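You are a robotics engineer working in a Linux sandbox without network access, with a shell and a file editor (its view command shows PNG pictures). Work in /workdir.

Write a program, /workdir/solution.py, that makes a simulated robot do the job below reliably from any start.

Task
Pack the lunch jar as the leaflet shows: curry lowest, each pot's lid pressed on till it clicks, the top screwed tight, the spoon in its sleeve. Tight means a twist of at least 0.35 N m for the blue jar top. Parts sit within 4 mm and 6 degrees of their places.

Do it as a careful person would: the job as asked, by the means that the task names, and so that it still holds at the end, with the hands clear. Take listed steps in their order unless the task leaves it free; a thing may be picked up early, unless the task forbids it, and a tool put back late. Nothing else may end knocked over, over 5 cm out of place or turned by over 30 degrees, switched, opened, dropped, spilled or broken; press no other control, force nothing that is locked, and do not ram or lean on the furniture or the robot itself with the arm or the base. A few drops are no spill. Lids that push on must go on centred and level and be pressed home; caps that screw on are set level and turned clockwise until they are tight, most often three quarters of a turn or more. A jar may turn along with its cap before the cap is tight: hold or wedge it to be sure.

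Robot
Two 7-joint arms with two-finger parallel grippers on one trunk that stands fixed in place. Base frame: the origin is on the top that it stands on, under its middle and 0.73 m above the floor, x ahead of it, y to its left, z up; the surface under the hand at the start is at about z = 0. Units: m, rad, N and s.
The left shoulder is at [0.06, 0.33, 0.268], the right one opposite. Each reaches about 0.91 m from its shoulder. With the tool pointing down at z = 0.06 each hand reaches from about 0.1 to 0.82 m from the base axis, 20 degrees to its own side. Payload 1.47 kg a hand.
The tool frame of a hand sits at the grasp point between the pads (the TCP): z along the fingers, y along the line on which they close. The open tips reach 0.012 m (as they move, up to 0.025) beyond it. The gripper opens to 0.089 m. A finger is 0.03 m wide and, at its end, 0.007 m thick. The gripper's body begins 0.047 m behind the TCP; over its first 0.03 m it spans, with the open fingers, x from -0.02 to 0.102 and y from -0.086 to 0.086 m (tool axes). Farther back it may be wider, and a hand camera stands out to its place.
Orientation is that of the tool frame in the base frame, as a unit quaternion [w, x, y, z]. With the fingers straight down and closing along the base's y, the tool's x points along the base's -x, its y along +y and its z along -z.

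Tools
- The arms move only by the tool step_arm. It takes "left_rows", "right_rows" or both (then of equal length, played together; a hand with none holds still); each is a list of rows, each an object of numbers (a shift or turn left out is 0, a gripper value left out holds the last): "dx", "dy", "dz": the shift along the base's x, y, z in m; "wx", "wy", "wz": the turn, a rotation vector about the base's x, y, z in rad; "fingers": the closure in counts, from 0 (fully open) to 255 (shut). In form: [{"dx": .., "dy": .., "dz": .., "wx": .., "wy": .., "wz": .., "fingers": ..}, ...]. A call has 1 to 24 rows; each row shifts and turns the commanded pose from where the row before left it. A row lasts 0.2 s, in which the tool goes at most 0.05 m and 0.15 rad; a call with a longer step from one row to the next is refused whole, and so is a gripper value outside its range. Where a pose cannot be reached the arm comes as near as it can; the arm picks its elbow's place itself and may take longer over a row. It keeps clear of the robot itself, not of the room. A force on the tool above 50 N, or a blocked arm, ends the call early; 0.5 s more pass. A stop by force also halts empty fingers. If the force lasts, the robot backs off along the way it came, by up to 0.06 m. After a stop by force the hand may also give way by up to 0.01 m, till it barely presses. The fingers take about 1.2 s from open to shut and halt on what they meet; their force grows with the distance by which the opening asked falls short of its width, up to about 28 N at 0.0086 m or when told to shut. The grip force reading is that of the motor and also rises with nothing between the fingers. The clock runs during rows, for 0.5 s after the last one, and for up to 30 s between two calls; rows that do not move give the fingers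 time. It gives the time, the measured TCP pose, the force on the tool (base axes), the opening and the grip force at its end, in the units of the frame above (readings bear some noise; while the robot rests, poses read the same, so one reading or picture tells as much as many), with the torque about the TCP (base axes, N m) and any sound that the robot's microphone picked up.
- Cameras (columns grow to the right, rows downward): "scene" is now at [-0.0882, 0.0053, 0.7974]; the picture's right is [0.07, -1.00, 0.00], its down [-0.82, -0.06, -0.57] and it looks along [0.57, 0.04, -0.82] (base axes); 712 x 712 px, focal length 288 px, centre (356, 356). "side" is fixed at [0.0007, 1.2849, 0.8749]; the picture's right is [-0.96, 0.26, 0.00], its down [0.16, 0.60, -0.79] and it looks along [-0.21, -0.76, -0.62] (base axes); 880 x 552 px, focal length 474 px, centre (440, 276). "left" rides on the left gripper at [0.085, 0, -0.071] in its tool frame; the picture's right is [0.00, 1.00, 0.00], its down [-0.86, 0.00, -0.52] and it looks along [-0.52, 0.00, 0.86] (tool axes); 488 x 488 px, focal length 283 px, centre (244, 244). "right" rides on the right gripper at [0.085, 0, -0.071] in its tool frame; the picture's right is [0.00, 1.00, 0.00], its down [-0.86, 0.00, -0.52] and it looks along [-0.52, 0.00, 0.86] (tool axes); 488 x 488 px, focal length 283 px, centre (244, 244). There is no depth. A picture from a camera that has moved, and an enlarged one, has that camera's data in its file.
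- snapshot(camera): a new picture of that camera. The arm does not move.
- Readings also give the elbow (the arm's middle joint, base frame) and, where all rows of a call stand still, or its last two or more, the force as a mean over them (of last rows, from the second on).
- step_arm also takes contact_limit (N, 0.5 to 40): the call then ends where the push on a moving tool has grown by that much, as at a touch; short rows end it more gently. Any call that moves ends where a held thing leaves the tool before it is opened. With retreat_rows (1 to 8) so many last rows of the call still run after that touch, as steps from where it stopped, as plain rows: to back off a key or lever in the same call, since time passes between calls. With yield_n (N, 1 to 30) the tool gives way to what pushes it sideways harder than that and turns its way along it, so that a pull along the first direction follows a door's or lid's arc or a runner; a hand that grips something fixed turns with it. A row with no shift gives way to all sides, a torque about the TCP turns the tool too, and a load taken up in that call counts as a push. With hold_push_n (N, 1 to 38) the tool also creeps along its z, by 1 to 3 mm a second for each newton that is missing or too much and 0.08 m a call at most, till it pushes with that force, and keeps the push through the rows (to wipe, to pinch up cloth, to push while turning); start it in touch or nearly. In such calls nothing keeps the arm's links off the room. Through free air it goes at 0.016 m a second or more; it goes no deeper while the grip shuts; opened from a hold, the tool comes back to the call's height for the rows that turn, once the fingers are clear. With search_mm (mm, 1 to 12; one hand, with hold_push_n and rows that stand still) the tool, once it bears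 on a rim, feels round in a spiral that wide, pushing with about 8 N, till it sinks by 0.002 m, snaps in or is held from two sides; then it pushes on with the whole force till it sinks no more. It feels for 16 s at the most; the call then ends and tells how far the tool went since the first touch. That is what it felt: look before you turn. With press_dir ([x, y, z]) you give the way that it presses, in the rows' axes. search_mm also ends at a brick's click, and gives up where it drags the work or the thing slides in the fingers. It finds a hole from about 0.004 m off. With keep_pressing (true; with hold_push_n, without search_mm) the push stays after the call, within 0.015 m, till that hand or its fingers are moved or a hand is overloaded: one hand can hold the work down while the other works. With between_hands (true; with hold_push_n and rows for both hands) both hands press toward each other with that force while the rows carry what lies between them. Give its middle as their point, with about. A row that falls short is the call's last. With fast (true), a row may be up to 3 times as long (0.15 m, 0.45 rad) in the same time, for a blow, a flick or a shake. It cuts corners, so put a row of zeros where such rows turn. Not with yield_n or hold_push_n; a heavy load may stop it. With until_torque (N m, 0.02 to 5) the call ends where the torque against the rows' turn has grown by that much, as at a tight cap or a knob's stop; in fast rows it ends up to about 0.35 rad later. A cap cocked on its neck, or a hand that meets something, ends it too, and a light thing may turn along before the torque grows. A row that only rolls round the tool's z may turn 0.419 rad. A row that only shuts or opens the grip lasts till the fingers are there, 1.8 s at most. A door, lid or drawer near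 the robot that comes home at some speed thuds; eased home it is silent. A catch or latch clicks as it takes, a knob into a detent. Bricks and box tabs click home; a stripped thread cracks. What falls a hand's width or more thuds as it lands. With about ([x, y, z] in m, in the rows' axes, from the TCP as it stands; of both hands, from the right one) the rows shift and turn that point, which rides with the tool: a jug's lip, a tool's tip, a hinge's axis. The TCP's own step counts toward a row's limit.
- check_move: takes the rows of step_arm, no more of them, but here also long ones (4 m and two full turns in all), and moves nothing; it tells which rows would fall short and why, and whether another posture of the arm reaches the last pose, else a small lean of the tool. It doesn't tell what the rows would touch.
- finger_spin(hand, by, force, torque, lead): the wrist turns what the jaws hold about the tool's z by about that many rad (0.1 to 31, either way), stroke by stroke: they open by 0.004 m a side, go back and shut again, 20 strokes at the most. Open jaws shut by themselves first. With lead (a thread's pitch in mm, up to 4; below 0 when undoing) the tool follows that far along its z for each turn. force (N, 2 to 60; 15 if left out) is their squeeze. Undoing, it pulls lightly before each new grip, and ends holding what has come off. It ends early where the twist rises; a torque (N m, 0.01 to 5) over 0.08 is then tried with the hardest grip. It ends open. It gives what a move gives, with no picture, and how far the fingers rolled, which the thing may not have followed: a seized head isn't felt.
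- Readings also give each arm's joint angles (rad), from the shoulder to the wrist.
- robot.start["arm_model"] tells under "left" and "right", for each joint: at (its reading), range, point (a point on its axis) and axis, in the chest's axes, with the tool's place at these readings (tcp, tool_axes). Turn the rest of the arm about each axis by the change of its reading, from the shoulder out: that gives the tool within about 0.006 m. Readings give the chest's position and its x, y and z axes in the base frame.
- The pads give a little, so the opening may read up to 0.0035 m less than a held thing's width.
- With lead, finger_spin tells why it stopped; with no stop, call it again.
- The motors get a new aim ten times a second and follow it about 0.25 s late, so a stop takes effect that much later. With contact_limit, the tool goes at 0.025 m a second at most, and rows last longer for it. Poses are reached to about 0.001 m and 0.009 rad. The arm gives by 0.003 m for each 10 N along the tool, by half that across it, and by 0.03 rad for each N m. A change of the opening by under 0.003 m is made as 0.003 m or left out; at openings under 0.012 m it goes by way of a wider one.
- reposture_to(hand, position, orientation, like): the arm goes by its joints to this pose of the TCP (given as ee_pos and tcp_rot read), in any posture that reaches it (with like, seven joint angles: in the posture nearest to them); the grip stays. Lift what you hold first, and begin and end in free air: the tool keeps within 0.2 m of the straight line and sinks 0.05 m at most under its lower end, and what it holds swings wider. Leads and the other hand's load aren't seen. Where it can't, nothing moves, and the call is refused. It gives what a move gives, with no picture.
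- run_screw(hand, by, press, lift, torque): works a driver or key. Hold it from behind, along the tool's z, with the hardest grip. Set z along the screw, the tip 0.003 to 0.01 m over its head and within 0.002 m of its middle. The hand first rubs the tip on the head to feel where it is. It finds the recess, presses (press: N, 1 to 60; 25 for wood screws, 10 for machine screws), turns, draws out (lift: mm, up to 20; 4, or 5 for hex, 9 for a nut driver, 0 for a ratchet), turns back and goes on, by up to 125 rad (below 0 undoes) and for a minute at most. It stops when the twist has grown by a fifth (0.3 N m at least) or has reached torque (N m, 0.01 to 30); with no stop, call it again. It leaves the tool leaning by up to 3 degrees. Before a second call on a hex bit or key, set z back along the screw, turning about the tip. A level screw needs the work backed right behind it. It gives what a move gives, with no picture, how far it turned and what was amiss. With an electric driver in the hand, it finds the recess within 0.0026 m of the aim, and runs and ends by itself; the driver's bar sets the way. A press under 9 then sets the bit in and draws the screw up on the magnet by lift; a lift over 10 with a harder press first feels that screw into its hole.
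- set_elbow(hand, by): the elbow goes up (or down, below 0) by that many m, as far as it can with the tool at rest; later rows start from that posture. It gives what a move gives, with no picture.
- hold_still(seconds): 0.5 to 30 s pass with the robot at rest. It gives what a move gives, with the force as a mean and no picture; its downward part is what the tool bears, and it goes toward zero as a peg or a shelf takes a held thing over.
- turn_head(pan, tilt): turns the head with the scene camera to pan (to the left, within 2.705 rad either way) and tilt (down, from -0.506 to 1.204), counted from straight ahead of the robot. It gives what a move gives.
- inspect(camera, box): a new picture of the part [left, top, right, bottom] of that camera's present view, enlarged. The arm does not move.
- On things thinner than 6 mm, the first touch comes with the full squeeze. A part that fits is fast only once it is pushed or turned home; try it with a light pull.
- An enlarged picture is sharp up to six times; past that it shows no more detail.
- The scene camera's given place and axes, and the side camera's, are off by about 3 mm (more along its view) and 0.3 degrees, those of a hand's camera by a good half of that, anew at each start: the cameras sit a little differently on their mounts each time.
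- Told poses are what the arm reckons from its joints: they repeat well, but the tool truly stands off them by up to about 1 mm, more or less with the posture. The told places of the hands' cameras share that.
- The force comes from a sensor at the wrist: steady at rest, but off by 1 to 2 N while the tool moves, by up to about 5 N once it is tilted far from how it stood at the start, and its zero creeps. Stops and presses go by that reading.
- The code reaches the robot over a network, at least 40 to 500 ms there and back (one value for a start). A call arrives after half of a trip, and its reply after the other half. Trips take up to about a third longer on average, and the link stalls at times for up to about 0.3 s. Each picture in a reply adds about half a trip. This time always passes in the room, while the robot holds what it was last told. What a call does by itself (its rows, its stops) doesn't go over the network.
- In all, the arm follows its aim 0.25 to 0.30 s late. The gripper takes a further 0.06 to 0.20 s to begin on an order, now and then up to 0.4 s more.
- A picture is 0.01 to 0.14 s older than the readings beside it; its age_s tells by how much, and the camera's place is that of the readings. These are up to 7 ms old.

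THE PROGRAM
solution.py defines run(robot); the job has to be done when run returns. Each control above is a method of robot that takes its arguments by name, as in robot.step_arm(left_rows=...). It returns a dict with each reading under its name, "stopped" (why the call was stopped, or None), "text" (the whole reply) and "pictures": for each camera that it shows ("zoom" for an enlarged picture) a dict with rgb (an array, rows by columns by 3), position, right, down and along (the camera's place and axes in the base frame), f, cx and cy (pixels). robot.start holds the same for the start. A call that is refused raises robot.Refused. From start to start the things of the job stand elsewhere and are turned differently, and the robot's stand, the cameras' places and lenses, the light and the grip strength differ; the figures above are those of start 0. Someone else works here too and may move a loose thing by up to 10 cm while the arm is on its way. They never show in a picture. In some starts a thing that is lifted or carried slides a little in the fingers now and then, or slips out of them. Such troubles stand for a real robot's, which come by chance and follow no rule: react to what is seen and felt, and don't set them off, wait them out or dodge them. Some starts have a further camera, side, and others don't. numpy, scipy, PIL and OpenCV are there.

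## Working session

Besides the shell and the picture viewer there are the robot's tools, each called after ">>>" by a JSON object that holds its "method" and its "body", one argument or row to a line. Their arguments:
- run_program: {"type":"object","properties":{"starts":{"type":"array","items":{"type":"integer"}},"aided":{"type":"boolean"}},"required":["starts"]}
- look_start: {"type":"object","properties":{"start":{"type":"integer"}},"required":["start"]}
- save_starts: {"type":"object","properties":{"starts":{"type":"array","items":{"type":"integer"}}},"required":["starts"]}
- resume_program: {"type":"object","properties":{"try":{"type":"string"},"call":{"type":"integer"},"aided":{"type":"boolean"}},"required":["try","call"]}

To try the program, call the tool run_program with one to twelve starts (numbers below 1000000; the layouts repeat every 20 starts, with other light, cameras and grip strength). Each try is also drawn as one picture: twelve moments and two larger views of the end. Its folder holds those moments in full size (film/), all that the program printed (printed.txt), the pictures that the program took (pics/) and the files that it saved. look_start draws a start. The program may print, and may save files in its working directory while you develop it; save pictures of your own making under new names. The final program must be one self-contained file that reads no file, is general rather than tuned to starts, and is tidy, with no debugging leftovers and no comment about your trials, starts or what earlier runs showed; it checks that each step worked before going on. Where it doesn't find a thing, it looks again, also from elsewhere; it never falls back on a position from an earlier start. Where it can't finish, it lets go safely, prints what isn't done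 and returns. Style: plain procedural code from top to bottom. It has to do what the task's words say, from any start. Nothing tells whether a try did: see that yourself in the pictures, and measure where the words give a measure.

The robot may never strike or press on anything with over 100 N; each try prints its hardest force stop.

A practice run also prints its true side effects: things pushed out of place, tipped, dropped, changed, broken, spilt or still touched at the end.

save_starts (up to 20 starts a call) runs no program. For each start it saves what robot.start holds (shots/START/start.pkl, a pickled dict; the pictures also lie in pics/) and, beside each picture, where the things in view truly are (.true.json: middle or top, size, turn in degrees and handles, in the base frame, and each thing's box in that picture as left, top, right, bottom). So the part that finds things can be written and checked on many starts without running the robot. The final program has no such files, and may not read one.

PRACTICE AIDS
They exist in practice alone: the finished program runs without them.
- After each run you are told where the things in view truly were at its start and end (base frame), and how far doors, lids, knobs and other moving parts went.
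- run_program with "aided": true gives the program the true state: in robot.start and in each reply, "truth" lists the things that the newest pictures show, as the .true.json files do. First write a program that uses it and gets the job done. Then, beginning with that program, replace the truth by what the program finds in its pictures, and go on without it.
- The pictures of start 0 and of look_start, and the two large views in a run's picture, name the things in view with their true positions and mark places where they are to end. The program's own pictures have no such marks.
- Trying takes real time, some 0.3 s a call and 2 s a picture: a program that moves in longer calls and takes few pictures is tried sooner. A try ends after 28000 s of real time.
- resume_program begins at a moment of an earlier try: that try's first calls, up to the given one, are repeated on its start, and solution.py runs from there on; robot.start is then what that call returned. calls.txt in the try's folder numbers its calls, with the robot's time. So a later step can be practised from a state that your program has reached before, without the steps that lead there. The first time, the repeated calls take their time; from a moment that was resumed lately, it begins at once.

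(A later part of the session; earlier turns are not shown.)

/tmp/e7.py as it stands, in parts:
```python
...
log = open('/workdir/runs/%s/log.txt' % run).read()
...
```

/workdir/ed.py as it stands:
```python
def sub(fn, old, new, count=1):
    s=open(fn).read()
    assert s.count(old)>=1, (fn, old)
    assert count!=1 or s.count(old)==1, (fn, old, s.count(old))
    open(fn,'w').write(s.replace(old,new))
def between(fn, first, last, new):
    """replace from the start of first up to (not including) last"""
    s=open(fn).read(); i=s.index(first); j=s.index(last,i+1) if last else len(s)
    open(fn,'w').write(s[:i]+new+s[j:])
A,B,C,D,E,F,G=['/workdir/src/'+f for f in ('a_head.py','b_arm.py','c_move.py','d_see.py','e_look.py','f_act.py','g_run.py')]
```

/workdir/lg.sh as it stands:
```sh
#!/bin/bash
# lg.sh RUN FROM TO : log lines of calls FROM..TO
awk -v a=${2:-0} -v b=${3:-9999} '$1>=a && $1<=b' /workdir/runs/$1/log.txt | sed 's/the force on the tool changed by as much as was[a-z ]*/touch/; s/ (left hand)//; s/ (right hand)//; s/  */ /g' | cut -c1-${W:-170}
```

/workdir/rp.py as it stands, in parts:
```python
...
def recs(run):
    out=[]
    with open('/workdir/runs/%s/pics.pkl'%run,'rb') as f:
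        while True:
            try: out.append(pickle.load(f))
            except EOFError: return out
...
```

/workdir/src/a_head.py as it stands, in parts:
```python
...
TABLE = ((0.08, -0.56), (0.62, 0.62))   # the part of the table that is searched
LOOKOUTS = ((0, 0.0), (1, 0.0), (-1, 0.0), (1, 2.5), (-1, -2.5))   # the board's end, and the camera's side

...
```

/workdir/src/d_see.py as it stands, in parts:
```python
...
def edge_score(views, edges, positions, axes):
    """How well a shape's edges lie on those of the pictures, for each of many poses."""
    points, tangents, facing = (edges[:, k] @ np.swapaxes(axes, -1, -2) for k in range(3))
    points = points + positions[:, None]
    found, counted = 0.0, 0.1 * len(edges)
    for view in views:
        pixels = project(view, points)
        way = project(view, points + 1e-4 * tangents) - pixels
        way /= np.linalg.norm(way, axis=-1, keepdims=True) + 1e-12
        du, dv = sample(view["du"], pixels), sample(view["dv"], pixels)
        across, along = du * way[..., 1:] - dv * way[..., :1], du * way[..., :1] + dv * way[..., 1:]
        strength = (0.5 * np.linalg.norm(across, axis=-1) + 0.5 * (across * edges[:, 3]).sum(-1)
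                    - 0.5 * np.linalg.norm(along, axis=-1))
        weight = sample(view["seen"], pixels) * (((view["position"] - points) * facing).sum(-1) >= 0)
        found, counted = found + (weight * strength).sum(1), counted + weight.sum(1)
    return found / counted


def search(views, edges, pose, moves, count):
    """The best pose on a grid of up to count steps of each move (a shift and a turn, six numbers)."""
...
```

>>> {"method": "run_program", "body": {
  "starts": [212,213,214,215,216,217,218,219,232,233,234,237]
}}

```text
start 212: the program ran to its end; ended at 525 s after 273 calls; force stops 0; side effects: none; picture: runs/048_start212/film.png
truly, at the start (base frame, m): lunch jar middle [0.364, -0.011, 0.064], turned 179.0 degrees; yellow curry pot middle [0.235, 0.125, 0.032], turned -90.0 degrees; green rice pot middle [0.362, 0.163, 0.03], turned -13.0 degrees; red relish pot middle [0.235, -0.145, 0.025], turned -90.0 degrees; lunch spoon middle [0.365, -0.264, 0.076], turned -90.0 degrees; yellow pot lid middle [0.21, 0.308, 0.019], turned 48.0 degrees; green pot lid middle [0.369, 0.292, 0.019], turned 67.0 degrees; red pot lid middle [0.255, -0.315, 0.019], turned 75.0 degrees; blue jar top middle [0.367, -0.168, 0.039], turned -90.0 degrees; hand mill leaflet middle [0.577, -0.22, 0.133], turned -90.0 degrees; beech board middle [0.3, 0.0, 0.021], turned -90.0 degrees; lunch jar leaflet middle [0.564, 0.288, 0.133], turned -88.0 degrees
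truly, at the end (base frame, m): lunch jar middle [0.365, -0.008, 0.064], turned 177.0 degrees; yellow curry pot middle [0.372, -0.009, 0.04], turned -124.0 degrees; green rice pot middle [0.371, -0.009, 0.082], turned -49.0 degrees; red relish pot middle [0.373, -0.009, 0.117], turned -3.0 degrees; lunch spoon middle [0.313, -0.006, 0.088], turned 177.0 degrees; yellow pot lid middle [0.372, -0.009, 0.057], turned -4.0 degrees; green pot lid middle [0.371, -0.009, 0.097], turned -3.0 degrees; red pot lid middle [0.373, -0.009, 0.127], turned 177.0 degrees; blue jar top middle [0.372, -0.009, 0.131], turned -87.0 degrees

start 213: the program ran to its end; ended at 518 s after 278 calls; force stops 0; side effects: none; picture: runs/048_start213/film.png
truly, at the start (base frame, m): lunch jar middle [0.265, 0.043, 0.064], turned -90.0 degrees; yellow curry pot middle [0.235, 0.175, 0.032], turned -90.0 degrees; green rice pot middle [0.381, 0.116, 0.03], turned 86.0 degrees; red relish pot middle [0.235, -0.095, 0.025], turned -90.0 degrees; lunch spoon middle [0.365, -0.214, 0.076], turned -90.0 degrees; yellow pot lid middle [0.22, 0.279, 0.019], turned 87.0 degrees; green pot lid middle [0.338, 0.297, 0.019], turned 93.0 degrees; red pot lid middle [0.223, -0.231, 0.019], turned -68.0 degrees; blue jar top middle [0.365, -0.095, 0.039], turned -90.0 degrees; lunch jar leaflet middle [0.566, 0.277, 0.133], turned -87.0 degrees; hand mill leaflet middle [0.577, -0.17, 0.133], turned -90.0 degrees; beech board middle [0.3, 0.05, 0.021], turned -90.0 degrees
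truly, at the end (base frame, m): lunch jar middle [0.264, 0.044, 0.064], turned -92.0 degrees; yellow curry pot middle [0.264, 0.052, 0.04], turned -92.0 degrees; green rice pot middle [0.265, 0.05, 0.082], turned -38.0 degrees; red relish pot middle [0.264, 0.051, 0.117], turned -93.0 degrees; lunch spoon middle [0.263, -0.009, 0.088], turned -91.0 degrees; yellow pot lid middle [0.264, 0.052, 0.057], turned 88.0 degrees; green pot lid middle [0.265, 0.05, 0.097], turned -92.0 degrees; red pot lid middle [0.264, 0.051, 0.127], turned -92.0 degrees; blue jar top middle [0.265, 0.051, 0.131], turned -55.0 degrees

start 214: the program ran to its end; ended at 658 s after 298 calls; force stops 0; side effects: none; picture: runs/048_start214/film.png
truly, at the start (base frame, m): lunch jar middle [0.265, -0.007, 0.064], turned -90.0 degrees; yellow curry pot middle [0.235, 0.125, 0.032], turned -90.0 degrees; green rice pot middle [0.416, 0.123, 0.03], turned -5.0 degrees; red relish pot middle [0.235, -0.145, 0.025], turned -90.0 degrees; lunch spoon middle [0.365, -0.264, 0.076], turned -90.0 degrees; yellow pot lid middle [0.221, 0.307, 0.019], turned 114.0 degrees; green pot lid middle [0.365, 0.25, 0.019], turned -90.0 degrees; red pot lid middle [0.195, -0.276, 0.019], turned -146.0 degrees; blue jar top middle [0.395, -0.178, 0.039], turned 115.0 degrees; lunch jar leaflet middle [0.577, 0.22, 0.133], turned -90.0 degrees; hand mill leaflet middle [0.577, -0.22, 0.133], turned -90.0 degrees; beech board middle [0.3, 0.0, 0.021], turned -90.0 degrees
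truly, at the end (base frame, m): lunch jar middle [0.265, -0.005, 0.064], turned -92.0 degrees; yellow curry pot middle [0.264, 0.002, 0.04], turned -92.0 degrees; green rice pot middle [0.264, 0.001, 0.082], turned 23.0 degrees; red relish pot middle [0.266, 0.002, 0.117], turned 25.0 degrees; lunch spoon middle [0.263, -0.057, 0.088], turned -92.0 degrees; yellow pot lid middle [0.264, 0.002, 0.057], turned -92.0 degrees; green pot lid middle [0.264, 0.001, 0.097], turned -92.0 degrees; red pot lid middle [0.266, 0.002, 0.127], turned -92.0 degrees; blue jar top middle [0.265, 0.002, 0.131], turned 149.0 degrees
Trouble: the green lid slipped from the fingers

start 215: the program ran to its end; ended at 630 s after 318 calls; force stops 0; side effects: none; picture: runs/048_start215/film.png
truly, at the start (base frame, m): lunch jar middle [0.314, -0.05, 0.064], turned -88.0 degrees; yellow curry pot middle [0.281, 0.081, 0.032], turned -88.0 degrees; green rice pot middle [0.446, 0.035, 0.03], turned 13.0 degrees; red relish pot middle [0.288, -0.189, 0.025], turned -88.0 degrees; lunch spoon middle [0.421, -0.305, 0.076], turned -88.0 degrees; yellow pot lid middle [0.205, 0.191, 0.017], turned 81.0 degrees; green pot lid middle [0.349, 0.255, 0.019], turned -174.0 degrees; red pot lid middle [0.253, -0.362, 0.019], turned -106.0 degrees; blue jar top middle [0.453, -0.124, 0.039], turned -168.0 degrees; hand mill leaflet middle [0.627, -0.27, 0.133], turned -90.0 degrees; lunch jar leaflet middle [0.63, 0.182, 0.133], turned -89.0 degrees; beech board middle [0.349, -0.042, 0.021], turned -88.0 degrees
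truly, at the end (base frame, m): lunch jar middle [0.316, -0.05, 0.064], turned -85.0 degrees; yellow curry pot middle [0.315, -0.042, 0.04], turned -114.0 degrees; green rice pot middle [0.316, -0.043, 0.082], turned -13.0 degrees; red relish pot middle [0.315, -0.043, 0.117], turned -54.0 degrees; lunch spoon middle [0.32, -0.101, 0.088], turned -85.0 degrees; yellow pot lid middle [0.315, -0.042, 0.057], turned 95.0 degrees; green pot lid middle [0.316, -0.043, 0.097], turned 95.0 degrees; red pot lid middle [0.315, -0.043, 0.127], turned -85.0 degrees; blue jar top middle [0.315, -0.043, 0.131], turned -128.0 degrees
Trouble: the yellow lid slipped from the fingers
Trouble: the red lid slipped from the fingers

start 216: the program ran to its end; ended at 489 s after 273 calls; force stops 0; side effects: none; picture: runs/048_start216/film.png
truly, at the start (base frame, m): lunch jar middle [0.315, 0.043, 0.064], turned -90.0 degrees; yellow curry pot middle [0.285, 0.175, 0.032], turned -90.0 degrees; green rice pot middle [0.457, 0.092, 0.03], turned 160.0 degrees; red relish pot middle [0.285, -0.095, 0.025], turned -90.0 degrees; lunch spoon middle [0.415, -0.214, 0.076], turned -90.0 degrees; yellow pot lid middle [0.281, 0.357, 0.019], turned -150.0 degrees; green pot lid middle [0.439, 0.292, 0.019], turned 147.0 degrees; red pot lid middle [0.236, -0.24, 0.019], turned -91.0 degrees; blue jar top middle [0.428, -0.097, 0.039], turned 4.0 degrees; lunch jar leaflet middle [0.627, 0.27, 0.133], turned -90.0 degrees; beech board middle [0.35, 0.05, 0.021], turned -90.0 degrees; hand mill leaflet middle [0.627, -0.17, 0.133], turned -90.0 degrees
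truly, at the end (base frame, m): lunch jar middle [0.315, 0.045, 0.064], turned -89.0 degrees; yellow curry pot middle [0.315, 0.052, 0.04], turned -89.0 degrees; green rice pot middle [0.315, 0.052, 0.082], turned 130.0 degrees; red relish pot middle [0.315, 0.052, 0.117], turned -90.0 degrees; lunch spoon middle [0.315, -0.006, 0.088], turned -90.0 degrees; yellow pot lid middle [0.315, 0.052, 0.057], turned -89.0 degrees; green pot lid middle [0.315, 0.052, 0.097], turned 90.0 degrees; red pot lid middle [0.315, 0.052, 0.128], turned -90.0 degrees; blue jar top middle [0.315, 0.052, 0.131], turned 39.0 degrees

start 217: the program ran to its end; ended at 603 s after 311 calls; force stops 0; side effects: pressed on wallx- with the arm or base; picture: runs/048_start217/film.png
truly, at the start (base frame, m): lunch jar middle [0.264, 0.035, 0.064], turned -90.0 degrees; yellow curry pot middle [0.233, 0.167, 0.032], turned -90.0 degrees; green rice pot middle [0.409, 0.135, 0.03], turned -104.0 degrees; red relish pot middle [0.234, -0.103, 0.025], turned -90.0 degrees; lunch spoon middle [0.365, -0.221, 0.076], turned -90.0 degrees; yellow pot lid middle [0.234, 0.311, 0.019], turned -93.0 degrees; green pot lid middle [0.397, 0.314, 0.019], turned 5.0 degrees; red pot lid middle [0.187, -0.245, 0.019], turned 132.0 degrees; blue jar top middle [0.364, -0.102, 0.039], turned -90.0 degrees; hand mill leaflet middle [0.577, -0.17, 0.133], turned -90.0 degrees; beech board middle [0.298, 0.043, 0.021], turned -90.0 degrees; lunch jar leaflet middle [0.577, 0.27, 0.133], turned -90.0 degrees
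truly, at the end (base frame, m): lunch jar middle [0.263, 0.037, 0.064], turned -91.0 degrees; yellow curry pot middle [0.264, 0.044, 0.04], turned -91.0 degrees; green rice pot middle [0.264, 0.045, 0.082], turned -19.0 degrees; red relish pot middle [0.264, 0.044, 0.117], turned -91.0 degrees; lunch spoon middle [0.263, -0.014, 0.088], turned -91.0 degrees; yellow pot lid middle [0.264, 0.044, 0.057], turned -91.0 degrees; green pot lid middle [0.264, 0.045, 0.097], turned 89.0 degrees; red pot lid middle [0.264, 0.044, 0.128], turned 89.0 degrees; blue jar top middle [0.263, 0.044, 0.131], turned -70.0 degrees
Trouble: the fingers met something at the red lid
Trouble: the fingers met something at the red lid

start 218: the program did not end by itself; ended at 8 s after 5 calls; force stops 0; side effects: none; picture: runs/048_start218/film.png
truly, at the start (base frame, m): lunch jar middle [0.265, -0.057, 0.064], turned -90.0 degrees; yellow curry pot middle [0.235, 0.075, 0.032], turned -90.0 degrees; green rice pot middle [0.365, 0.075, 0.03], turned -90.0 degrees; red relish pot middle [0.235, -0.195, 0.025], turned -90.0 degrees; lunch spoon middle [0.365, -0.314, 0.076], turned -90.0 degrees; yellow pot lid middle [0.261, 0.262, 0.019], turned 172.0 degrees; green pot lid middle [0.41, 0.266, 0.019], turned -12.0 degrees; red pot lid middle [0.235, -0.318, 0.019], turned -90.0 degrees; blue jar top middle [0.366, -0.223, 0.039], turned 21.0 degrees; lunch jar leaflet middle [0.577, 0.17, 0.133], turned -90.0 degrees; hand mill leaflet middle [0.577, -0.27, 0.133], turned -90.0 degrees; beech board middle [0.3, -0.05, 0.021], turned -90.0 degrees
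truly, at the end (base frame, m): lunch jar middle [0.265, -0.057, 0.064], turned -90.0 degrees; yellow curry pot middle [0.235, 0.075, 0.032], turned -90.0 degrees; green rice pot middle [0.365, 0.075, 0.03], turned -90.0 degrees; red relish pot middle [0.235, -0.195, 0.025], turned -90.0 degrees; lunch spoon middle [0.365, -0.314, 0.076], turned -90.0 degrees; yellow pot lid middle [0.261, 0.262, 0.019], turned 172.0 degrees; green pot lid middle [0.41, 0.266, 0.019], turned -12.0 degrees; red pot lid middle [0.235, -0.318, 0.019], turned -90.0 degrees; blue jar top middle [0.366, -0.223, 0.039], turned 21.0 degrees

start 219: the program did not end by itself; ended at 7 s after 5 calls; force stops 0; side effects: none; picture: runs/048_start219/film.png
truly, at the start (base frame, m): lunch jar middle [0.315, -0.057, 0.064], turned -90.0 degrees; yellow curry pot middle [0.285, 0.075, 0.032], turned -90.0 degrees; green rice pot middle [0.45, 0.014, 0.03], turned -78.0 degrees; red relish pot middle [0.285, -0.195, 0.025], turned -90.0 degrees; lunch spoon middle [0.415, -0.314, 0.076], turned -90.0 degrees; yellow pot lid middle [0.257, 0.237, 0.019], turned 167.0 degrees; green pot lid middle [0.425, 0.273, 0.019], turned -106.0 degrees; red pot lid middle [0.275, -0.366, 0.019], turned 127.0 degrees; blue jar top middle [0.46, -0.105, 0.039], turned -179.0 degrees; beech board middle [0.35, -0.05, 0.021], turned -90.0 degrees; hand mill leaflet middle [0.627, -0.27, 0.133], turned -90.0 degrees; lunch jar leaflet middle [0.627, 0.17, 0.133], turned -90.0 degrees
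truly, at the end (base frame, m): lunch jar middle [0.315, -0.057, 0.064], turned -90.0 degrees; yellow curry pot middle [0.285, 0.075, 0.032], turned -90.0 degrees; green rice pot middle [0.45, 0.014, 0.03], turned -78.0 degrees; red relish pot middle [0.285, -0.195, 0.025], turned -90.0 degrees; lunch spoon middle [0.415, -0.314, 0.076], turned -90.0 degrees; yellow pot lid middle [0.257, 0.237, 0.019], turned 167.0 degrees; green pot lid middle [0.425, 0.273, 0.019], turned -106.0 degrees; red pot lid middle [0.275, -0.366, 0.019], turned 127.0 degrees; blue jar top middle [0.46, -0.105, 0.039], turned -179.0 degrees

start 232: the program did not end by itself; ended at 6 s after 5 calls; force stops 0; side effects: none; picture: runs/048_start232/film.png
truly, at the start (base frame, m): lunch jar middle [0.364, -0.011, 0.064], turned 179.0 degrees; yellow curry pot middle [0.235, 0.125, 0.032], turned -90.0 degrees; green rice pot middle [0.362, 0.163, 0.03], turned -13.0 degrees; red relish pot middle [0.235, -0.145, 0.025], turned -90.0 degrees; lunch spoon middle [0.365, -0.264, 0.076], turned -90.0 degrees; yellow pot lid middle [0.21, 0.308, 0.019], turned 48.0 degrees; green pot lid middle [0.369, 0.292, 0.019], turned 67.0 degrees; red pot lid middle [0.255, -0.315, 0.019], turned 75.0 degrees; blue jar top middle [0.367, -0.168, 0.039], turned -90.0 degrees; lunch jar leaflet middle [0.564, 0.288, 0.133], turned -88.0 degrees; hand mill leaflet middle [0.577, -0.22, 0.133], turned -90.0 degrees; beech board middle [0.3, 0.0, 0.021], turned -90.0 degrees
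truly, at the end (base frame, m): lunch jar middle [0.364, -0.011, 0.064], turned 179.0 degrees; yellow curry pot middle [0.235, 0.125, 0.032], turned -90.0 degrees; green rice pot middle [0.362, 0.163, 0.03], turned -13.0 degrees; red relish pot middle [0.235, -0.145, 0.025], turned -90.0 degrees; lunch spoon middle [0.365, -0.264, 0.076], turned -90.0 degrees; yellow pot lid middle [0.21, 0.308, 0.019], turned 48.0 degrees; green pot lid middle [0.369, 0.292, 0.019], turned 67.0 degrees; red pot lid middle [0.255, -0.315, 0.019], turned 75.0 degrees; blue jar top middle [0.367, -0.168, 0.039], turned -90.0 degrees

start 233: the program ran to its end; ended at 496 s after 276 calls; force stops 0; side effects: none; picture: runs/048_start233/film.png
truly, at the start (base frame, m): lunch jar middle [0.265, 0.043, 0.064], turned -90.0 degrees; yellow curry pot middle [0.235, 0.175, 0.032], turned -90.0 degrees; green rice pot middle [0.381, 0.116, 0.03], turned 86.0 degrees; red relish pot middle [0.235, -0.095, 0.025], turned -90.0 degrees; lunch spoon middle [0.365, -0.214, 0.076], turned -90.0 degrees; yellow pot lid middle [0.22, 0.279, 0.019], turned 87.0 degrees; green pot lid middle [0.338, 0.297, 0.019], turned 93.0 degrees; red pot lid middle [0.223, -0.231, 0.019], turned -68.0 degrees; blue jar top middle [0.365, -0.095, 0.039], turned -90.0 degrees; lunch jar leaflet middle [0.566, 0.277, 0.133], turned -87.0 degrees; hand mill leaflet middle [0.577, -0.17, 0.133], turned -90.0 degrees; beech board middle [0.3, 0.05, 0.021], turned -90.0 degrees
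truly, at the end (base frame, m): lunch jar middle [0.264, 0.045, 0.064], turned -91.0 degrees; yellow curry pot middle [0.265, 0.053, 0.04], turned -91.0 degrees; green rice pot middle [0.264, 0.052, 0.082], turned -36.0 degrees; red relish pot middle [0.264, 0.052, 0.117], turned -91.0 degrees; lunch spoon middle [0.263, -0.008, 0.088], turned -91.0 degrees; yellow pot lid middle [0.265, 0.053, 0.057], turned 89.0 degrees; green pot lid middle [0.264, 0.052, 0.097], turned -92.0 degrees; red pot lid middle [0.264, 0.052, 0.127], turned -91.0 degrees; blue jar top middle [0.264, 0.052, 0.131], turned -57.0 degrees

start 234: the program ran to its end; ended at 542 s after 289 calls; force stops 0; side effects: none; picture: runs/048_start234/film.png
truly, at the start (base frame, m): lunch jar middle [0.265, -0.007, 0.064], turned -90.0 degrees; yellow curry pot middle [0.235, 0.125, 0.032], turned -90.0 degrees; green rice pot middle [0.416, 0.123, 0.03], turned -5.0 degrees; red relish pot middle [0.235, -0.145, 0.025], turned -90.0 degrees; lunch spoon middle [0.365, -0.264, 0.076], turned -90.0 degrees; yellow pot lid middle [0.221, 0.307, 0.019], turned 115.0 degrees; green pot lid middle [0.365, 0.25, 0.019], turned -90.0 degrees; red pot lid middle [0.195, -0.276, 0.019], turned -146.0 degrees; blue jar top middle [0.395, -0.178, 0.039], turned 115.0 degrees; hand mill leaflet middle [0.577, -0.22, 0.133], turned -90.0 degrees; lunch jar leaflet middle [0.577, 0.22, 0.133], turned -90.0 degrees; beech board middle [0.3, 0.0, 0.021], turned -90.0 degrees
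truly, at the end (base frame, m): lunch jar middle [0.265, -0.006, 0.064], turned -92.0 degrees; yellow curry pot middle [0.265, 0.002, 0.04], turned -93.0 degrees; green rice pot middle [0.265, 0.001, 0.082], turned -158.0 degrees; red relish pot middle [0.266, 0.001, 0.117], turned 26.0 degrees; lunch spoon middle [0.263, -0.057, 0.088], turned -92.0 degrees; yellow pot lid middle [0.265, 0.002, 0.057], turned -93.0 degrees; green pot lid middle [0.265, 0.001, 0.097], turned 88.0 degrees; red pot lid middle [0.266, 0.001, 0.127], turned -92.0 degrees; blue jar top middle [0.266, 0.001, 0.131], turned 150.0 degrees
Trouble: the green lid is not where it was

start 237: the program ran to its end; ended at 600 s after 300 calls; force stops 0; side effects: none; picture: runs/048_start237/film.png
truly, at the start (base frame, m): lunch jar middle [0.264, 0.035, 0.064], turned -90.0 degrees; yellow curry pot middle [0.233, 0.167, 0.032], turned -90.0 degrees; green rice pot middle [0.409, 0.135, 0.03], turned -104.0 degrees; red relish pot middle [0.234, -0.103, 0.025], turned -90.0 degrees; lunch spoon middle [0.365, -0.221, 0.076], turned -90.0 degrees; yellow pot lid middle [0.234, 0.311, 0.019], turned -93.0 degrees; green pot lid middle [0.397, 0.314, 0.019], turned 5.0 degrees; red pot lid middle [0.187, -0.245, 0.019], turned 132.0 degrees; blue jar top middle [0.364, -0.102, 0.039], turned -90.0 degrees; lunch jar leaflet middle [0.577, 0.27, 0.133], turned -90.0 degrees; beech board middle [0.298, 0.043, 0.021], turned -90.0 degrees; hand mill leaflet middle [0.577, -0.17, 0.133], turned -90.0 degrees
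truly, at the end (base frame, m): lunch jar middle [0.264, 0.037, 0.064], turned -90.0 degrees; yellow curry pot middle [0.263, 0.044, 0.04], turned -91.0 degrees; green rice pot middle [0.264, 0.043, 0.082], turned -15.0 degrees; red relish pot middle [0.264, 0.044, 0.117], turned -120.0 degrees; lunch spoon middle [0.264, -0.015, 0.088], turned -90.0 degrees; yellow pot lid middle [0.263, 0.044, 0.057], turned -90.0 degrees; green pot lid middle [0.264, 0.043, 0.097], turned 90.0 degrees; red pot lid middle [0.264, 0.044, 0.127], turned 90.0 degrees; blue jar top middle [0.264, 0.044, 0.131], turned -52.0 degrees
Trouble: the red lid slipped from the fingers
```

```bash
cd /workdir; for s in 218 219 232; do echo "== $s"; ls -la --time-style=full-iso runs/048_start$s | awk '{print $5,$7,$9}' | tr '\n' ';'; echo; cat runs/048_start$s/printed.txt; cat runs/048_start$s/calls.txt | cut -c1-150; cat runs/048_start$s/log.txt 2>/dev/null | cut -c1-120; done; free -m; df -h /workdir /tmp | cat; du -sh runs; for s in 212 213 214 215 216 217 233 234 237; do ls -la --time-style=full-iso runs/048_start$s/calls.txt | awk '{print $7,$9}'; done
```

```text
== 218
  ;4096 04:08:27.875428717 .;4096 04:07:48.183426820 ..;93 00:00:00.000000000 calls.txt;4096 04:08:27.711428709 film;646427 00:00:00.000000000 film.png;603 04:08:21.167428396 log.txt;4096 04:07:43.967426618 pics;3045524 04:07:44.055426622 pics.pkl;0 04:07:39.407426400 printed.txt;74071 04:07:39.047730779 solution.py;
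1 2.7 s reposture_to
2 5.1 s reposture_to
3 6.5 s turn_head
4 6.8 s snapshot
5 7.3 s inspect
1 3s ELBOW reposture_to [0.01, -0.4742, 0.524] [ 1.09 -0.69 -0.43  2.15 -0.27  1.63 -2.4 ]
5 6s found top [ 0.3638 -0.2225  0.012 ] yaw 0.0 tilt 0.0 score 1.16 
5 6s found jar [ 0.2619 -0.049   0.012 ] yaw 0.0 tilt 0.0 score 0.79 
5 6s found green lid [0.4065 0.2693 0.012 ] yaw -11.6 tilt 0.6 score 0.99 
5 6s found red lid [ 0.2318 -0.3183  0.012 ] yaw 89.9 tilt 0.9 score 0.98 
5 6s found yellow lid [0.2568 0.2646 0.012 ] yaw -8.5 tilt 1.4 score 1.08 
5 6s found green pot [0.3612 0.0778 0.012 ] yaw 0.0 tilt 0.0 score 0.62 
5 6s found red pot [ 0.2311 -0.1941  0.012 ] yaw 0.0 tilt 0.0 score 0.84 
== 219
  ;4096 04:08:28.623428753 .;4096 04:07:48.183426820 ..;93 00:00:00.000000000 calls.txt;4096 04:08:28.579428751 film;674216 00:00:00.000000000 film.png;513 04:08:21.907428432 log.txt;4096 04:07:44.918165186 pics;3045524 04:07:45.011426668 pics.pkl;0 04:07:38.819426372 printed.txt;74071 04:07:38.441518955 solution.py;
1 2.8 s reposture_to
2 5.0 s reposture_to
3 6.3 s turn_head
4 6.5 s snapshot
5 6.8 s inspect
5 6s found top [ 0.4649 -0.1109  0.012 ] yaw 0.0 tilt 0.0 score 0.97 
5 6s found jar [ 0.3196 -0.0562  0.012 ] yaw 0.0 tilt 0.0 score 0.73 
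5 6s found green lid [0.4266 0.2654 0.012 ] yaw 73.4 tilt 0.6 score 0.97 
5 6s found red lid [ 0.2802 -0.3743  0.012 ] yaw -52.9 tilt 1.6 score 1.05 
5 6s found yellow lid [0.2599 0.2289 0.012 ] yaw -13.3 tilt 2.1 score 1.05 
5 6s found green pot [0.453  0.0078 0.012 ] yaw 0.0 tilt 0.0 score 0.57 
5 6s found red pot [ 0.2889 -0.2015  0.012 ] yaw 0.0 tilt 0.0 score 0.85 
== 232
  ;4096 04:08:14.147428061 .;4096 04:07:48.183426820 ..;93 00:00:00.000000000 calls.txt;4096 04:08:14.003428054 film;657387 00:00:00.000000000 film.png;511 04:07:51.919426998 log.txt;4096 04:07:33.811548906 pics;3045524 04:07:33.883426136 pics.pkl;0 04:07:30.075757649 printed.txt;74071 04:07:29.743535284 solution.py;
1 3.0 s reposture_to
2 4.8 s reposture_to
3 5.9 s turn_head
4 6.0 s snapshot
5 6.2 s inspect
5 6s found top [ 0.368  -0.1666  0.012 ] yaw 0.0 tilt 0.0 score 1.16 
5 6s found jar [ 0.3726 -0.0103  0.012 ] yaw 0.0 tilt 0.0 score 0.70 
5 6s found green lid [0.3686 0.2909 0.012 ] yaw 67.0 tilt 1.1 score 1.01 
5 6s found red lid [ 0.2559 -0.313   0.012 ] yaw 74.5 tilt 0.9 score 1.02 
5 6s found yellow lid [0.211  0.3069 0.012 ] yaw 48.4 tilt 0.7 score 0.82 
5 6s found green pot [0.3619 0.1626 0.012 ] yaw 0.0 tilt 0.0 score 0.62 
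5 6s found red pot [ 0.2358 -0.1435  0.012 ] yaw 0.0 tilt 0.0 score 0.80 
               total        used        free      shared  buff/cache   available
Mem:            3984         365        3314          13         530        3618
Swap:              0           0           0
Filesystem      Size  Used Avail Use% Mounted on
/dev/vda        252G   12G   70G  15% /
/dev/vda        252G   12G   70G  15% /
8.4G	runs
00:00:00.000000000 runs/048_start212/calls.txt
00:00:00.000000000 runs/048_start213/calls.txt
00:00:00.000000000 runs/048_start214/calls.txt
00:00:00.000000000 runs/048_start215/calls.txt
00:00:00.000000000 runs/048_start216/calls.txt
00:00:00.000000000 runs/048_start217/calls.txt
00:00:00.000000000 runs/048_start233/calls.txt
00:00:00.000000000 runs/048_start234/calls.txt
00:00:00.000000000 runs/048_start237/calls.txt
```

```bash
cd /workdir && n=$(grep "met something" runs/048_start217/log.txt | head -1| awk '{print $1}'); W=200 ./lg.sh 048_start217 $((n-14)) $((n+45)) | grep -v found
```

```text
128 246s load green lid 0.74 [ 0.3 -0.4 30.4] tilt [ 0.2 -0.3] w 0.014 
128 246s measure jar [0.2641 0.0427 0.012 ] yaw 0.0 tilt 0.0 score 0.64 moved [0.4 0.5 0. ] 
130 253s step_arm ['stopped in row 9: touch'] [0.2637, 0.0439, 0.1211] [0.4, -0.3, -2.9] 0.014
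130 253s pot short 0.0027 [0.2637 0.0439 0.1211]
132 256s plan to lift the red lid right 10.3 [-0.17 -1.12 1.2 3.09 1.04 1.26 0.77] tilt 10
137 264s measure red lid [ 0.1871 -0.2453 0.0118] yaw -48.7 tilt 0.6 score 0.74 moved [ 1.5 -0.5 -0.2] 
140 270s measure red lid [ 0.1872 -0.245 0.0121] yaw -48.2 tilt 0.2 score 0.81 moved [0.1 0.3 0.3] 
141 275s ELBOW step_arm [0.006, -0.5369, 0.4749] [ 1.15 -0.93 -0.72 3.05 -0.6 1.14 1.91]
141 275s step_arm ['stopped in row 1: the arm was blocked (forearm on something outside'] [0.2076, -0.2346, 0.0874] [-0.6, 0.0, -0.1] 0.0281
141 275s TROUBLE the fingers met something at the red lid
142 277s ELBOW step_arm [-0.0049, -0.531, 0.478] [ 1.11 -0.92 -0.63 3.04 -0.54 1.17 1.87]
142 277s step_arm ['stopped in row 2: the arm was blocked (forearm on something outside'] [0.2078, -0.2363, 0.0959] [-0.2, -0.1, 0.1] 0.0281
143 279s ELBOW step_arm [-0.0241, -0.529, 0.4719] [ 1.05 -0.97 -0.5 2.99 -0.43 1.26 1.83]
143 279s step_arm ['stopped in row 4: the arm was blocked (forearm on something outside'] [0.2086, -0.238, 0.1228] [-0.1, 0.1, 0.1] 0.0281
144 280s ELBOW step_arm [-0.0281, -0.5441, 0.456] [ 1.09 -1.05 -0.39 2.81 -0.32 1.52 1.82]
145 282s ELBOW step_arm [-0.0229, -0.542, 0.46] [ 1.12 -1.03 -0.34 2.64 -0.26 1.68 1.82]
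149 285s plan to lift the red lid right 12.1 [-0.03 -0.91 1. 3.12 0.85 1.06 -2.23] tilt 10
152 295s measure red lid [ 0.1877 -0.2453 0.0115] yaw -48.1 tilt 0.7 score 1.05 moved [ 1.7 -0.5 -0.5] 
155 300s measure red lid [ 0.1877 -0.2452 0.0121] yaw -48.1 tilt 0.2 score 1.06 moved [0.1 0.1 0.6] 
156 305s ELBOW step_arm [0.0079, -0.537, 0.4761] [ 1.16 -0.92 -0.73 3.04 -0.63 1.14 -1.23]
156 305s step_arm ['stopped in row 1: the arm was blocked (forearm on something outside'] [0.2113, -0.2372, 0.0858] [0.2, -0.1, -0.2] 0.0281
156 305s TROUBLE the fingers met something at the red lid
157 308s ELBOW step_arm [-0.002, -0.528, 0.482] [ 1.11 -0.91 -0.65 3.03 -0.56 1.16 -1.28]
157 308s step_arm ['stopped in row 2: the arm was blocked (forearm on something outside'] [0.2126, -0.2386, 0.0936] [-0.4, -0.1, 0.1] 0.0281
158 310s ELBOW step_arm [-0.0121, -0.539, 0.467] [ 1.11 -0.98 -0.57 2.97 -0.49 1.3 -1.28]
158 310s step_arm ['stopped in row 4: the arm was blocked (forearm on something outside'] [0.2152, -0.2405, 0.1271] [-0.2, 0.1, 0.5] 0.0281
159 313s ELBOW step_arm [-0.0229, -0.5319, 0.4699] [ 1.07 -0.98 -0.49 2.94 -0.43 1.34 -1.32]
159 313s step_arm ['stopped in row 3: the arm was blocked (forearm on something outside'] [0.2163, -0.2425, 0.1418] [-0.2, 0.0, 0.2] 0.0281
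160 314s ELBOW step_arm [-0.0262, -0.5401, 0.4598] [ 1.09 -1.03 -0.4 2.8 -0.35 1.52 -1.33]
161 315s ELBOW step_arm [-0.0198, -0.5391, 0.4639] [ 1.12 -1.02 -0.35 2.63 -0.29 1.68 -1.33]
165 319s plan to lift the red lid left 12.5 [1.13 0.59 0.2 1.83 0.09 0.66 0.38] tilt 10
168 325s measure red lid [ 0.187 -0.2455 0.0115] yaw -49.2 tilt 0.8 score 0.75 moved [ 1.2 -1. -0.5] 
171 331s measure red lid [ 0.1872 -0.2452 0.0119] yaw -48.6 tilt 0.3 score 0.81 moved [0.2 0.3 0.3] 
175 338s weight 0.69
176 338s load red lid 0.74 [-0. -2.2 32. ] tilt [ 0.2 10.7] w 0.0147 
176 338s plan to place the red lid left 0.7 [ 1.12 0.31 0. 2.17 0.25 0.76 -0.64] tilt 11
179 344s load red lid 0.64 [-0.2 -2.6 32. ] tilt [ 0.2 10.5] w 0.0147 
179 344s measure red pot [ 0.2345 -0.1031 0.012 ] yaw 0.0 tilt 0.0 score 0.88 moved [ 2. -0.8 0. ] 
182 351s load red lid 0.61 [-0.9 -2. 32.5] tilt [ 0.2 10.5] w 0.0147 
182 351s measure red pot [ 0.2349 -0.1026 0.012 ] yaw 0.0 tilt 0.0 score 0.57 moved [0.4 0.5 0. ] 
183 356s step_arm ['stopped in row 16: touch'] [0.2385, -0.1033, 0.0617] [0.4, -0.1, 0.6] 0.0147
183 356s lid short 0.0014
186 359s plan to press the red lid left 0.6 [ 1.18 0.28 0. 2.25 0.01 0.63 -0.39] tilt 0
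```

```bash
cd /workdir && cat > st_fold.py <<'EOF'
import glob,re,numpy as np
out=[]
for f in sorted(glob.glob('runs/03[4-9]*/log.txt')+glob.glob('runs/04*/log.txt')):
    L=open(f).read().split('\n')
    plans=[i for i,l in enumerate(L) if ' plan ' in l]+[len(L)]
    for i,j in zip(plans,plans[1:]):
        m=re.search(r'plan (.*) (left|right) (\S+) \[(.*?)\] tilt (\d+)',L[i]); q=np.array(m[4].split(),float)
        if q[3]>2.95:
            seg=L[i:j]; pos=[re.search(r'\[(.*?)\]',x)[1] for x in seg if 'measure' in x]
            flag=('ELBOW ' if any('ELBOW' in x for x in seg) else '')+('BLOCK ' if any('blocked' in x for x in seg) else '')+('REACH ' if any('out of reach' in x for x in seg) else '')+('TROUBLE' if any('TROUBLE' in x and 'slipped' not in x and 'not where' not in x and 'TEST' not in x for x in seg) else '')
            out.append((m[2],round(q[3],2),round(q[2],1),f.split('/')[1],m[1],m[3],m[5],np.array(pos[0].split(),float)[:2].round(3) if pos else '',flag))
out.sort(key=lambda r:r[:3])
for r in out:
    if r[0]=='right' and (r[1]>3.03 or r[-1]) or r[-1]: print(*r)
print(len([r for r in out if r[0]=='left' and r[1]>3.03]),len([r for r in out if r[0]=='right' and r[1]<=3.03]))
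EOF
python st_fold.py
```

```text
right 2.97 0.0 039_start159 to place the red lid 1.3 1  TROUBLE
right 3.07 0.2 034_start107 to lift the red lid 1.9 0 [ 0.294 -0.366] 
right 3.07 0.2 038_start147 to lift the red lid 2.0 0 [ 0.295 -0.365] 
right 3.07 0.2 040_start167 to lift the red lid 1.9 0 [ 0.295 -0.365] 
right 3.07 0.2 047_start207 to lift the red lid 1.9 0 [ 0.294 -0.365] 
right 3.09 0.4 038_start141 to place the red lid 1.9 0 [ 0.235 -0.195] 
right 3.09 0.4 038_start141 to lift the red pot 1.8 0 [ 0.236 -0.194] 
right 3.09 0.4 039_start158 to place the red lid 1.9 1 [ 0.235 -0.194] 
right 3.09 0.4 040_start161 to lift the red pot 1.8 0 [ 0.236 -0.194] 
right 3.09 0.4 047_start201 to lift the red pot 1.8 0 [ 0.235 -0.195] 
right 3.09 1.2 048_start217 to lift the red lid 10.3 10 [ 0.187 -0.245] ELBOW BLOCK TROUBLE
right 3.09 1.4 040_start160 to lift the red lid 5.4 5  TROUBLE
right 3.1 0.4 038_start141 to press the red lid 1.8 0 [ 0.235 -0.194] 
right 3.1 0.4 040_start161 to place the red lid 2.0 1 [ 0.236 -0.195] 
right 3.1 0.4 040_start161 to press the red lid 1.9 0 [ 0.235 -0.194] 
right 3.1 0.4 047_start201 to place the red lid 2.0 1 [ 0.235 -0.195] 
right 3.1 0.4 047_start201 to press the red lid 1.9 0 [ 0.235 -0.196] 
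right 3.1 0.6 039_start158 to lift the red lid 2.0 0 [ 0.236 -0.211] TROUBLE
right 3.1 1.0 047_start201 to lift the red lid 4.0 0 [ 0.267 -0.351] 
right 3.11 0.2 039_start155 to lift the red lid 7.3 5 [ 0.254 -0.362] 
right 3.11 0.6 034_start119 to lift the red lid 2.5 0 [ 0.276 -0.366] 
right 3.11 0.6 039_start158 to press the red lid 2.6 0 [ 0.236 -0.211] 
right 3.11 0.6 039_start159 to lift the red lid 2.4 0 [ 0.275 -0.365] 
right 3.11 1.0 034_start108 to lift the red lid 2.8 0 [ 0.26  -0.293] 
right 3.11 1.0 038_start148 to lift the red lid 2.8 0 [ 0.261 -0.292] 
right 3.11 1.0 047_start208 to lift the red lid 2.9 0 [ 0.261 -0.292] ELBOW 
right 3.11 1.2 039_start155 to lift the red lid 5.8 0 [ 0.253 -0.362] TROUBLE
right 3.11 1.2 045_start175 to lift the red lid 5.7 0 [ 0.253 -0.362] TROUBLE
right 3.11 1.2 048_start234 to lift the red lid 7.9 10 [ 0.195 -0.276] ELBOW 
right 3.12 0.2 045_start175 to lift the red lid 7.3 5 [ 0.253 -0.362] 
right 3.12 0.8 038_start141 to lift the red lid 3.9 0 [ 0.267 -0.351] 
right 3.12 0.8 040_start161 to lift the red lid 3.8 0 [ 0.267 -0.351] 
right 3.12 1.0 034_start117 to lift the red lid 10.2 10 [ 0.187 -0.245] 
right 3.12 1.0 039_start157 to lift the red lid 10.1 10 [ 0.187 -0.245] 
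right 3.12 1.0 048_start217 to lift the red lid 12.1 10 [ 0.188 -0.245] ELBOW BLOCK TROUBLE
right 3.12 1.0 048_start237 to lift the red lid 10.1 10 [ 0.188 -0.244] 
right 3.12 1.2 039_start154 to lift the red lid 8.4 10 [ 0.195 -0.277] 
right 3.12 1.2 045_start174 to lift the red lid 7.9 10 [ 0.195 -0.276] ELBOW 
right 3.12 1.2 048_start214 to lift the red lid 8.1 10 [ 0.195 -0.276] ELBOW 
right 3.12 1.4 040_start162 to lift the red lid 10.3 27  TROUBLE
42 54
```

```bash
cd /workdir && python - <<'EOF'
from ed import *
sub(D,'''    """How well a shape's edges lie on those of the pictures, for each of many poses."""
''','''    """How well a shape's edges lie on those of the pictures, for each of many poses."""
    if len(positions) > BATCH:
        parts = [slice(first, first + BATCH) for first in range(0, len(positions), BATCH)]
        return np.concatenate([edge_score(views, edges, positions[part], axes[part] if axes.ndim == 3 else axes)
                               for part in parts])
''')
sub(A,'''LOOKOUTS =''','''BATCH = 200   # so many poses are scored at once, which bounds the memory used
LOOKOUTS =''')
EOF
python t_mem.py; for r in 039_start155 045_start175 040_start160 039_start158 047_start208 048_start214 048_start237; do echo == $r; n=$(grep -E "plan to lift the red lid right .* 3\.(09|1)" runs/$r/log.txt | head -1 | awk '{print $1}'); W=190 ./lg.sh $r $n $((n+16)) | grep -v -E "found|measure|load|weight" | head -6; done
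```

```text
base MB 129
board 7 MB 0.27 s [ 0.2945 -0.0485  0.    ] yaw 0.2 tilt 0.0 score 0.63
top 13 MB 0.16 s [ 0.3638 -0.2225  0.012 ] yaw 0.0 tilt 0.0 score 1.16
jar 13 MB 0.17 s [ 0.2619 -0.049   0.012 ] yaw 0.0 tilt 0.0 score 0.79
green lid 13 MB 1.00 s [0.4065 0.2693 0.012 ] yaw -11.6 tilt 0.6 score 0.99
red lid 13 MB 1.01 s [ 0.2318 -0.3183  0.012 ] yaw 89.9 tilt 0.9 score 0.98
yellow lid 13 MB 1.85 s [0.2568 0.2646 0.012 ] yaw -8.5 tilt 1.4 score 1.08
green pot 14 MB 0.16 s [0.3612 0.0778 0.012 ] yaw 0.0 tilt 0.0 score 0.62
red pot 14 MB 0.20 s [ 0.2311 -0.1941  0.012 ] yaw 0.0 tilt 0.0 score 0.84
yellow pot 14 MB 1.07 s [0.2306 0.0769 0.012 ] yaw 0.0 tilt 0.0 score 0.82
spoon 10 MB 4.56 s [0.6423 0.0552 0.021 ] yaw 14.9 tilt 89.7 score 0.42
peak MB 131
== 039_start155
139 272s plan to lift the red lid right 5.8 [-0.92 -1.04 1.2 3.11 1.18 1.05 0.95] tilt 0
145 287s TROUBLE the fingers met something at the red lid
151 295s plan to lift the red lid left 6.7 [ 1.16 1.24 0.4 0.66 -0.39 1.28 2.73] tilt 0
154 300s plan to lift the red lid right 7.3 [-0.31 -0.52 0.2 3.11 0.19 0.64 1.54] tilt 5
== 045_start175
147 244s plan to lift the red lid right 5.7 [-0.91 -1.05 1.2 3.11 1.19 1.06 0.99] tilt 0
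154 259s TROUBLE the fingers met something at the red lid
160 266s plan to lift the red lid left 6.7 [ 1.16 1.24 0.4 0.67 -0.39 1.28 2.69] tilt 0
163 269s plan to lift the red lid right 7.3 [-0.31 -0.53 0.2 3.12 0.19 0.64 1.57] tilt 5
== 040_start160
186 318s plan to lift the red lid right 5.4 [-0.41 -1.4 1.4 3.09 1.31 1.37 -1.92] tilt 5
191 326s plan to lift the red lid left 7.0 [ 1.29 0.73 0. 1.55 -0. 0.86 2.85] tilt 0
202 343s plan to place the red lid left 1.4 [ 1.22 0.37 0. 2.1 0.01 0.67 -0.36] tilt 0
== 039_start158
162 321s plan to lift the red lid right 2.0 [ 0.19 -0.73 0.6 3.1 0.58 0.77 1.82] tilt 0
173 337s TROUBLE the red lid did not click
177 342s plan to place the red lid right 1.9 [ 0.41 -0.57 0.4 3.09 0.34 0.63 2.03] tilt 1
== 047_start208
153 356s plan to lift the red lid right 2.9 [-0.45 -0.78 1. 3.11 0.98 0.8 1.01] tilt 0
162 379s ELBOW step_arm [-0.0288, -0.546, 0.4529] [ 0.97 -0.96 -1.19 3.08 -1.15 0.98 2.33]
163 380s ELBOW step_arm [-0.0288, -0.546, 0.4529] [ 0.97 -0.96 -1.19 3.08 -1.15 0.98 2.33]
164 382s ELBOW step_arm [-0.0529, -0.555, 0.4262] [ 0.92 -1.09 -1.03 3.07 -1. 1.13 2.28]
166 383s plan to place the red lid right 0.8 [ 0.63 -0.28 0. 2.9 -0.01 0.53 2.21] tilt 1
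167 387s ELBOW step_arm [-0.0639, -0.568, 0.3959] [ 0.95 -1.24 -0.82 2.99 -0.78 1.35 2.26]
== 048_start214
153 349s plan to lift the red lid right 8.1 [-0.33 -1.16 1.2 3.12 1.04 1.28 -0.87] tilt 10
160 366s ELBOW step_arm [-0.0301, -0.5, 0.4949] [ 0.9 -0.83 -0.75 3.16 -0.7 0.99 0.28]
161 367s ELBOW step_arm [-0.0301, -0.5, 0.4949] [ 0.9 -0.83 -0.75 3.16 -0.7 0.99 0.28]
162 368s ELBOW step_arm [-0.0529, -0.522, 0.4648] [ 0.89 -0.98 -0.66 3.13 -0.61 1.17 0.26]
164 370s plan to place the red lid right 1.0 [ 0.53 -0.35 0.2 2.93 0.38 0.65 0.92] tilt 10
165 373s ELBOW step_arm [-0.0629, -0.543, 0.436] [ 0.93 -1.12 -0.57 3.05 -0.5 1.37 0.27]
== 048_start237
131 252s plan to lift the red lid right 10.1 [-0.03 -0.9 1. 3.12 0.84 1.05 0.89] tilt 10
144 275s plan to place the red lid right 0.4 [ 0.84 -0.16 0. 2.75 0.2 0.71 2.25] tilt 11
```

```bash
cd /workdir && grep -h REFUSED runs/03[4-9]*/log.txt runs/04*/log.txt | cut -d' ' -f3- | cut -c1-220 | sort | uniq -c; grep -l REFUSED runs/03[4-9]*/log.txt runs/04*/log.txt; W=200 ./lg.sh 045_start175 158 165 | grep -v found; W=200 ./lg.sh 034_start116 131 137| grep -v found; cat > t_fl.py <<'EOF'
import rp,sys
from rp import *
for run,a,b in (('047_start208',153,170),('048_start214',153,168),('045_start175',147,175),('048_start237',131,146),('047_start201',140,200)):
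    print(run)
    for r in recs(run):
        if a<=r['n']<=b and r['camera']=='right': print('  ',r['n'],np.round(r['readings']['right_ee_pos'],3),np.round(r['readings']['right_joint angles'],2))
EOF
python t_fl.py; sed -n 153,166p runs/047_start208/calls.txt | tr '\n' ';'
```

```text
     28 REFUSED reposture_to it found no way there; nothing moved
runs/034_start107/log.txt
runs/038_start141/log.txt
runs/038_start147/log.txt
runs/039_start155/log.txt
runs/039_start157/log.txt
runs/040_start160/log.txt
runs/040_start162/log.txt
runs/040_start163/log.txt
runs/042_start162/log.txt
runs/045_start175/log.txt
160 266s plan to lift the red lid left 6.7 [ 1.16 1.24 0.4 0.67 -0.39 1.28 2.69] tilt 0
163 269s plan to lift the red lid right 7.3 [-0.31 -0.53 0.2 3.12 0.19 0.64 1.57] tilt 5
134 236s weight 0.63
135 236s load red lid 0.72 [ 1. -0.8 29.3] tilt [ 0.5 -0.4] w 0.014 | err [ 0. 0.2 -0.4] true yaw -91 tilt 0
135 236s plan to place the red lid left 0.6 [ 1.09 0.29 0. 2.21 -0. 0.62 -0.48] tilt 1
047_start208
   158 [ 0.259 -0.292  0.132] [-0.46 -1.16  0.7   3.    0.67  1.27  1.06]
   161 [ 0.261 -0.292  0.076] [-0.15 -0.82  0.5   3.12  0.49  0.84  1.28]
   166 [ 0.26  -0.292  0.071] [ 0.92 -1.09 -1.04  3.07 -1.    1.13  2.28]
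   169 [ 0.288 -0.116  0.127] [ 0.66 -0.38  0.1   2.73  0.04  0.8   2.29]
048_start214
   156 [ 0.199 -0.274  0.133] [-0.36 -1.35  0.79  2.99  0.64  1.58 -0.85]
   159 [ 0.203 -0.27   0.077] [ 0.09 -0.9   0.49  3.12  0.39  1.08 -0.44]
   164 [ 0.199 -0.274  0.073] [ 0.89 -0.98 -0.66  3.13 -0.61  1.17  0.26]
   167 [ 0.196 -0.122  0.115] [ 0.62 -0.62  0.26  2.91  0.41  0.92  1.1 ]
045_start175
   150 [ 0.251 -0.362  0.131] [-0.89 -1.28  0.77  3.01  0.74  1.38  1.08]
   153 [ 0.253 -0.362  0.075] [-0.43 -0.85  0.42  3.15  0.42  0.85  1.42]
   166 [ 0.254 -0.362  0.132] [-0.32 -0.89  0.17  2.99  0.15  1.12  1.57]
   169 [ 0.257 -0.363  0.076] [-0.32 -0.69  0.19  3.08  0.18  0.84  1.56]
   174 [ 0.255 -0.362  0.073] [-0.31 -0.68  0.19  3.08  0.18  0.83  1.53]
048_start237
   136 [ 0.19  -0.24   0.134] [-0.05 -1.2   0.71  2.98  0.56  1.46  0.89]
   139 [ 0.196 -0.237  0.078] [ 0.2  -0.86  0.58  3.09  0.45  1.07  1.14]
   144 [ 0.19  -0.24   0.074] [ 0.37 -0.84  0.38  3.13  0.29  1.02  1.27]
047_start201
   144 [ 0.267 -0.351  0.071] [-0.37 -0.75  0.43  3.13  0.41  0.76  2.67]
   147 [ 0.258 -0.148  0.112] [ 0.35 -0.59  0.45  2.89  0.32  0.81  2.6 ]
   150 [ 0.235 -0.195  0.079] [ 0.38 -0.71  0.41  3.08  0.36  0.76  2.53]
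   158 [ 0.234 -0.196  0.145] [ 0.34 -0.91  0.33  2.96  0.3   1.08  2.5 ]
   160 [ 0.235 -0.195  0.092] [ 0.35 -0.75  0.39  3.05  0.37  0.84  2.49]
   167 [ 0.235 -0.196  0.149] [ 0.36 -0.91  0.31  2.95  0.27  1.09  2.51]
   170 [ 0.234 -0.194  0.093] [ 0.38 -0.76  0.37  3.05  0.34  0.84  2.51]
   175 [ 0.236 -0.195  0.089] [ 0.37 -0.74  0.38  3.06  0.35  0.81  2.5 ]
   178 [ 0.297 -0.073  0.207] [ 0.76 -0.39  0.06  2.49  0.02  1.03  0.55]
   181 [ 0.344 -0.061  0.174] [ 0.73 -0.2   0.03  2.42  0.01  0.92  0.49]
   188 [ 0.39  -0.197  0.177] [ 0.39 -0.32 -0.01  2.52 -0.    0.94  1.43]
   190 [ 0.39  -0.198  0.108] [ 0.38 -0.18  0.    2.62 -0.    0.71  1.43]
   199 [ 0.332 -0.194  0.162] [ 0.45 -0.49  0.01  2.7   0.01  0.93  2.55]
153 355.8 s step_arm;154 357.7 s step_arm;155 360.6 s reposture_to;156 364.0 s reposture_to;157 365.5 s step_arm;158 365.9 s snapshot;159 368.5 s hold_still;160 372.1 s step_arm;161 372.6 s snapshot;162 378.6 s step_arm;163 380.5 s step_arm;164 381.9 s step_arm;165 383.4 s hold_still;166 383.9 s snapshot;
```

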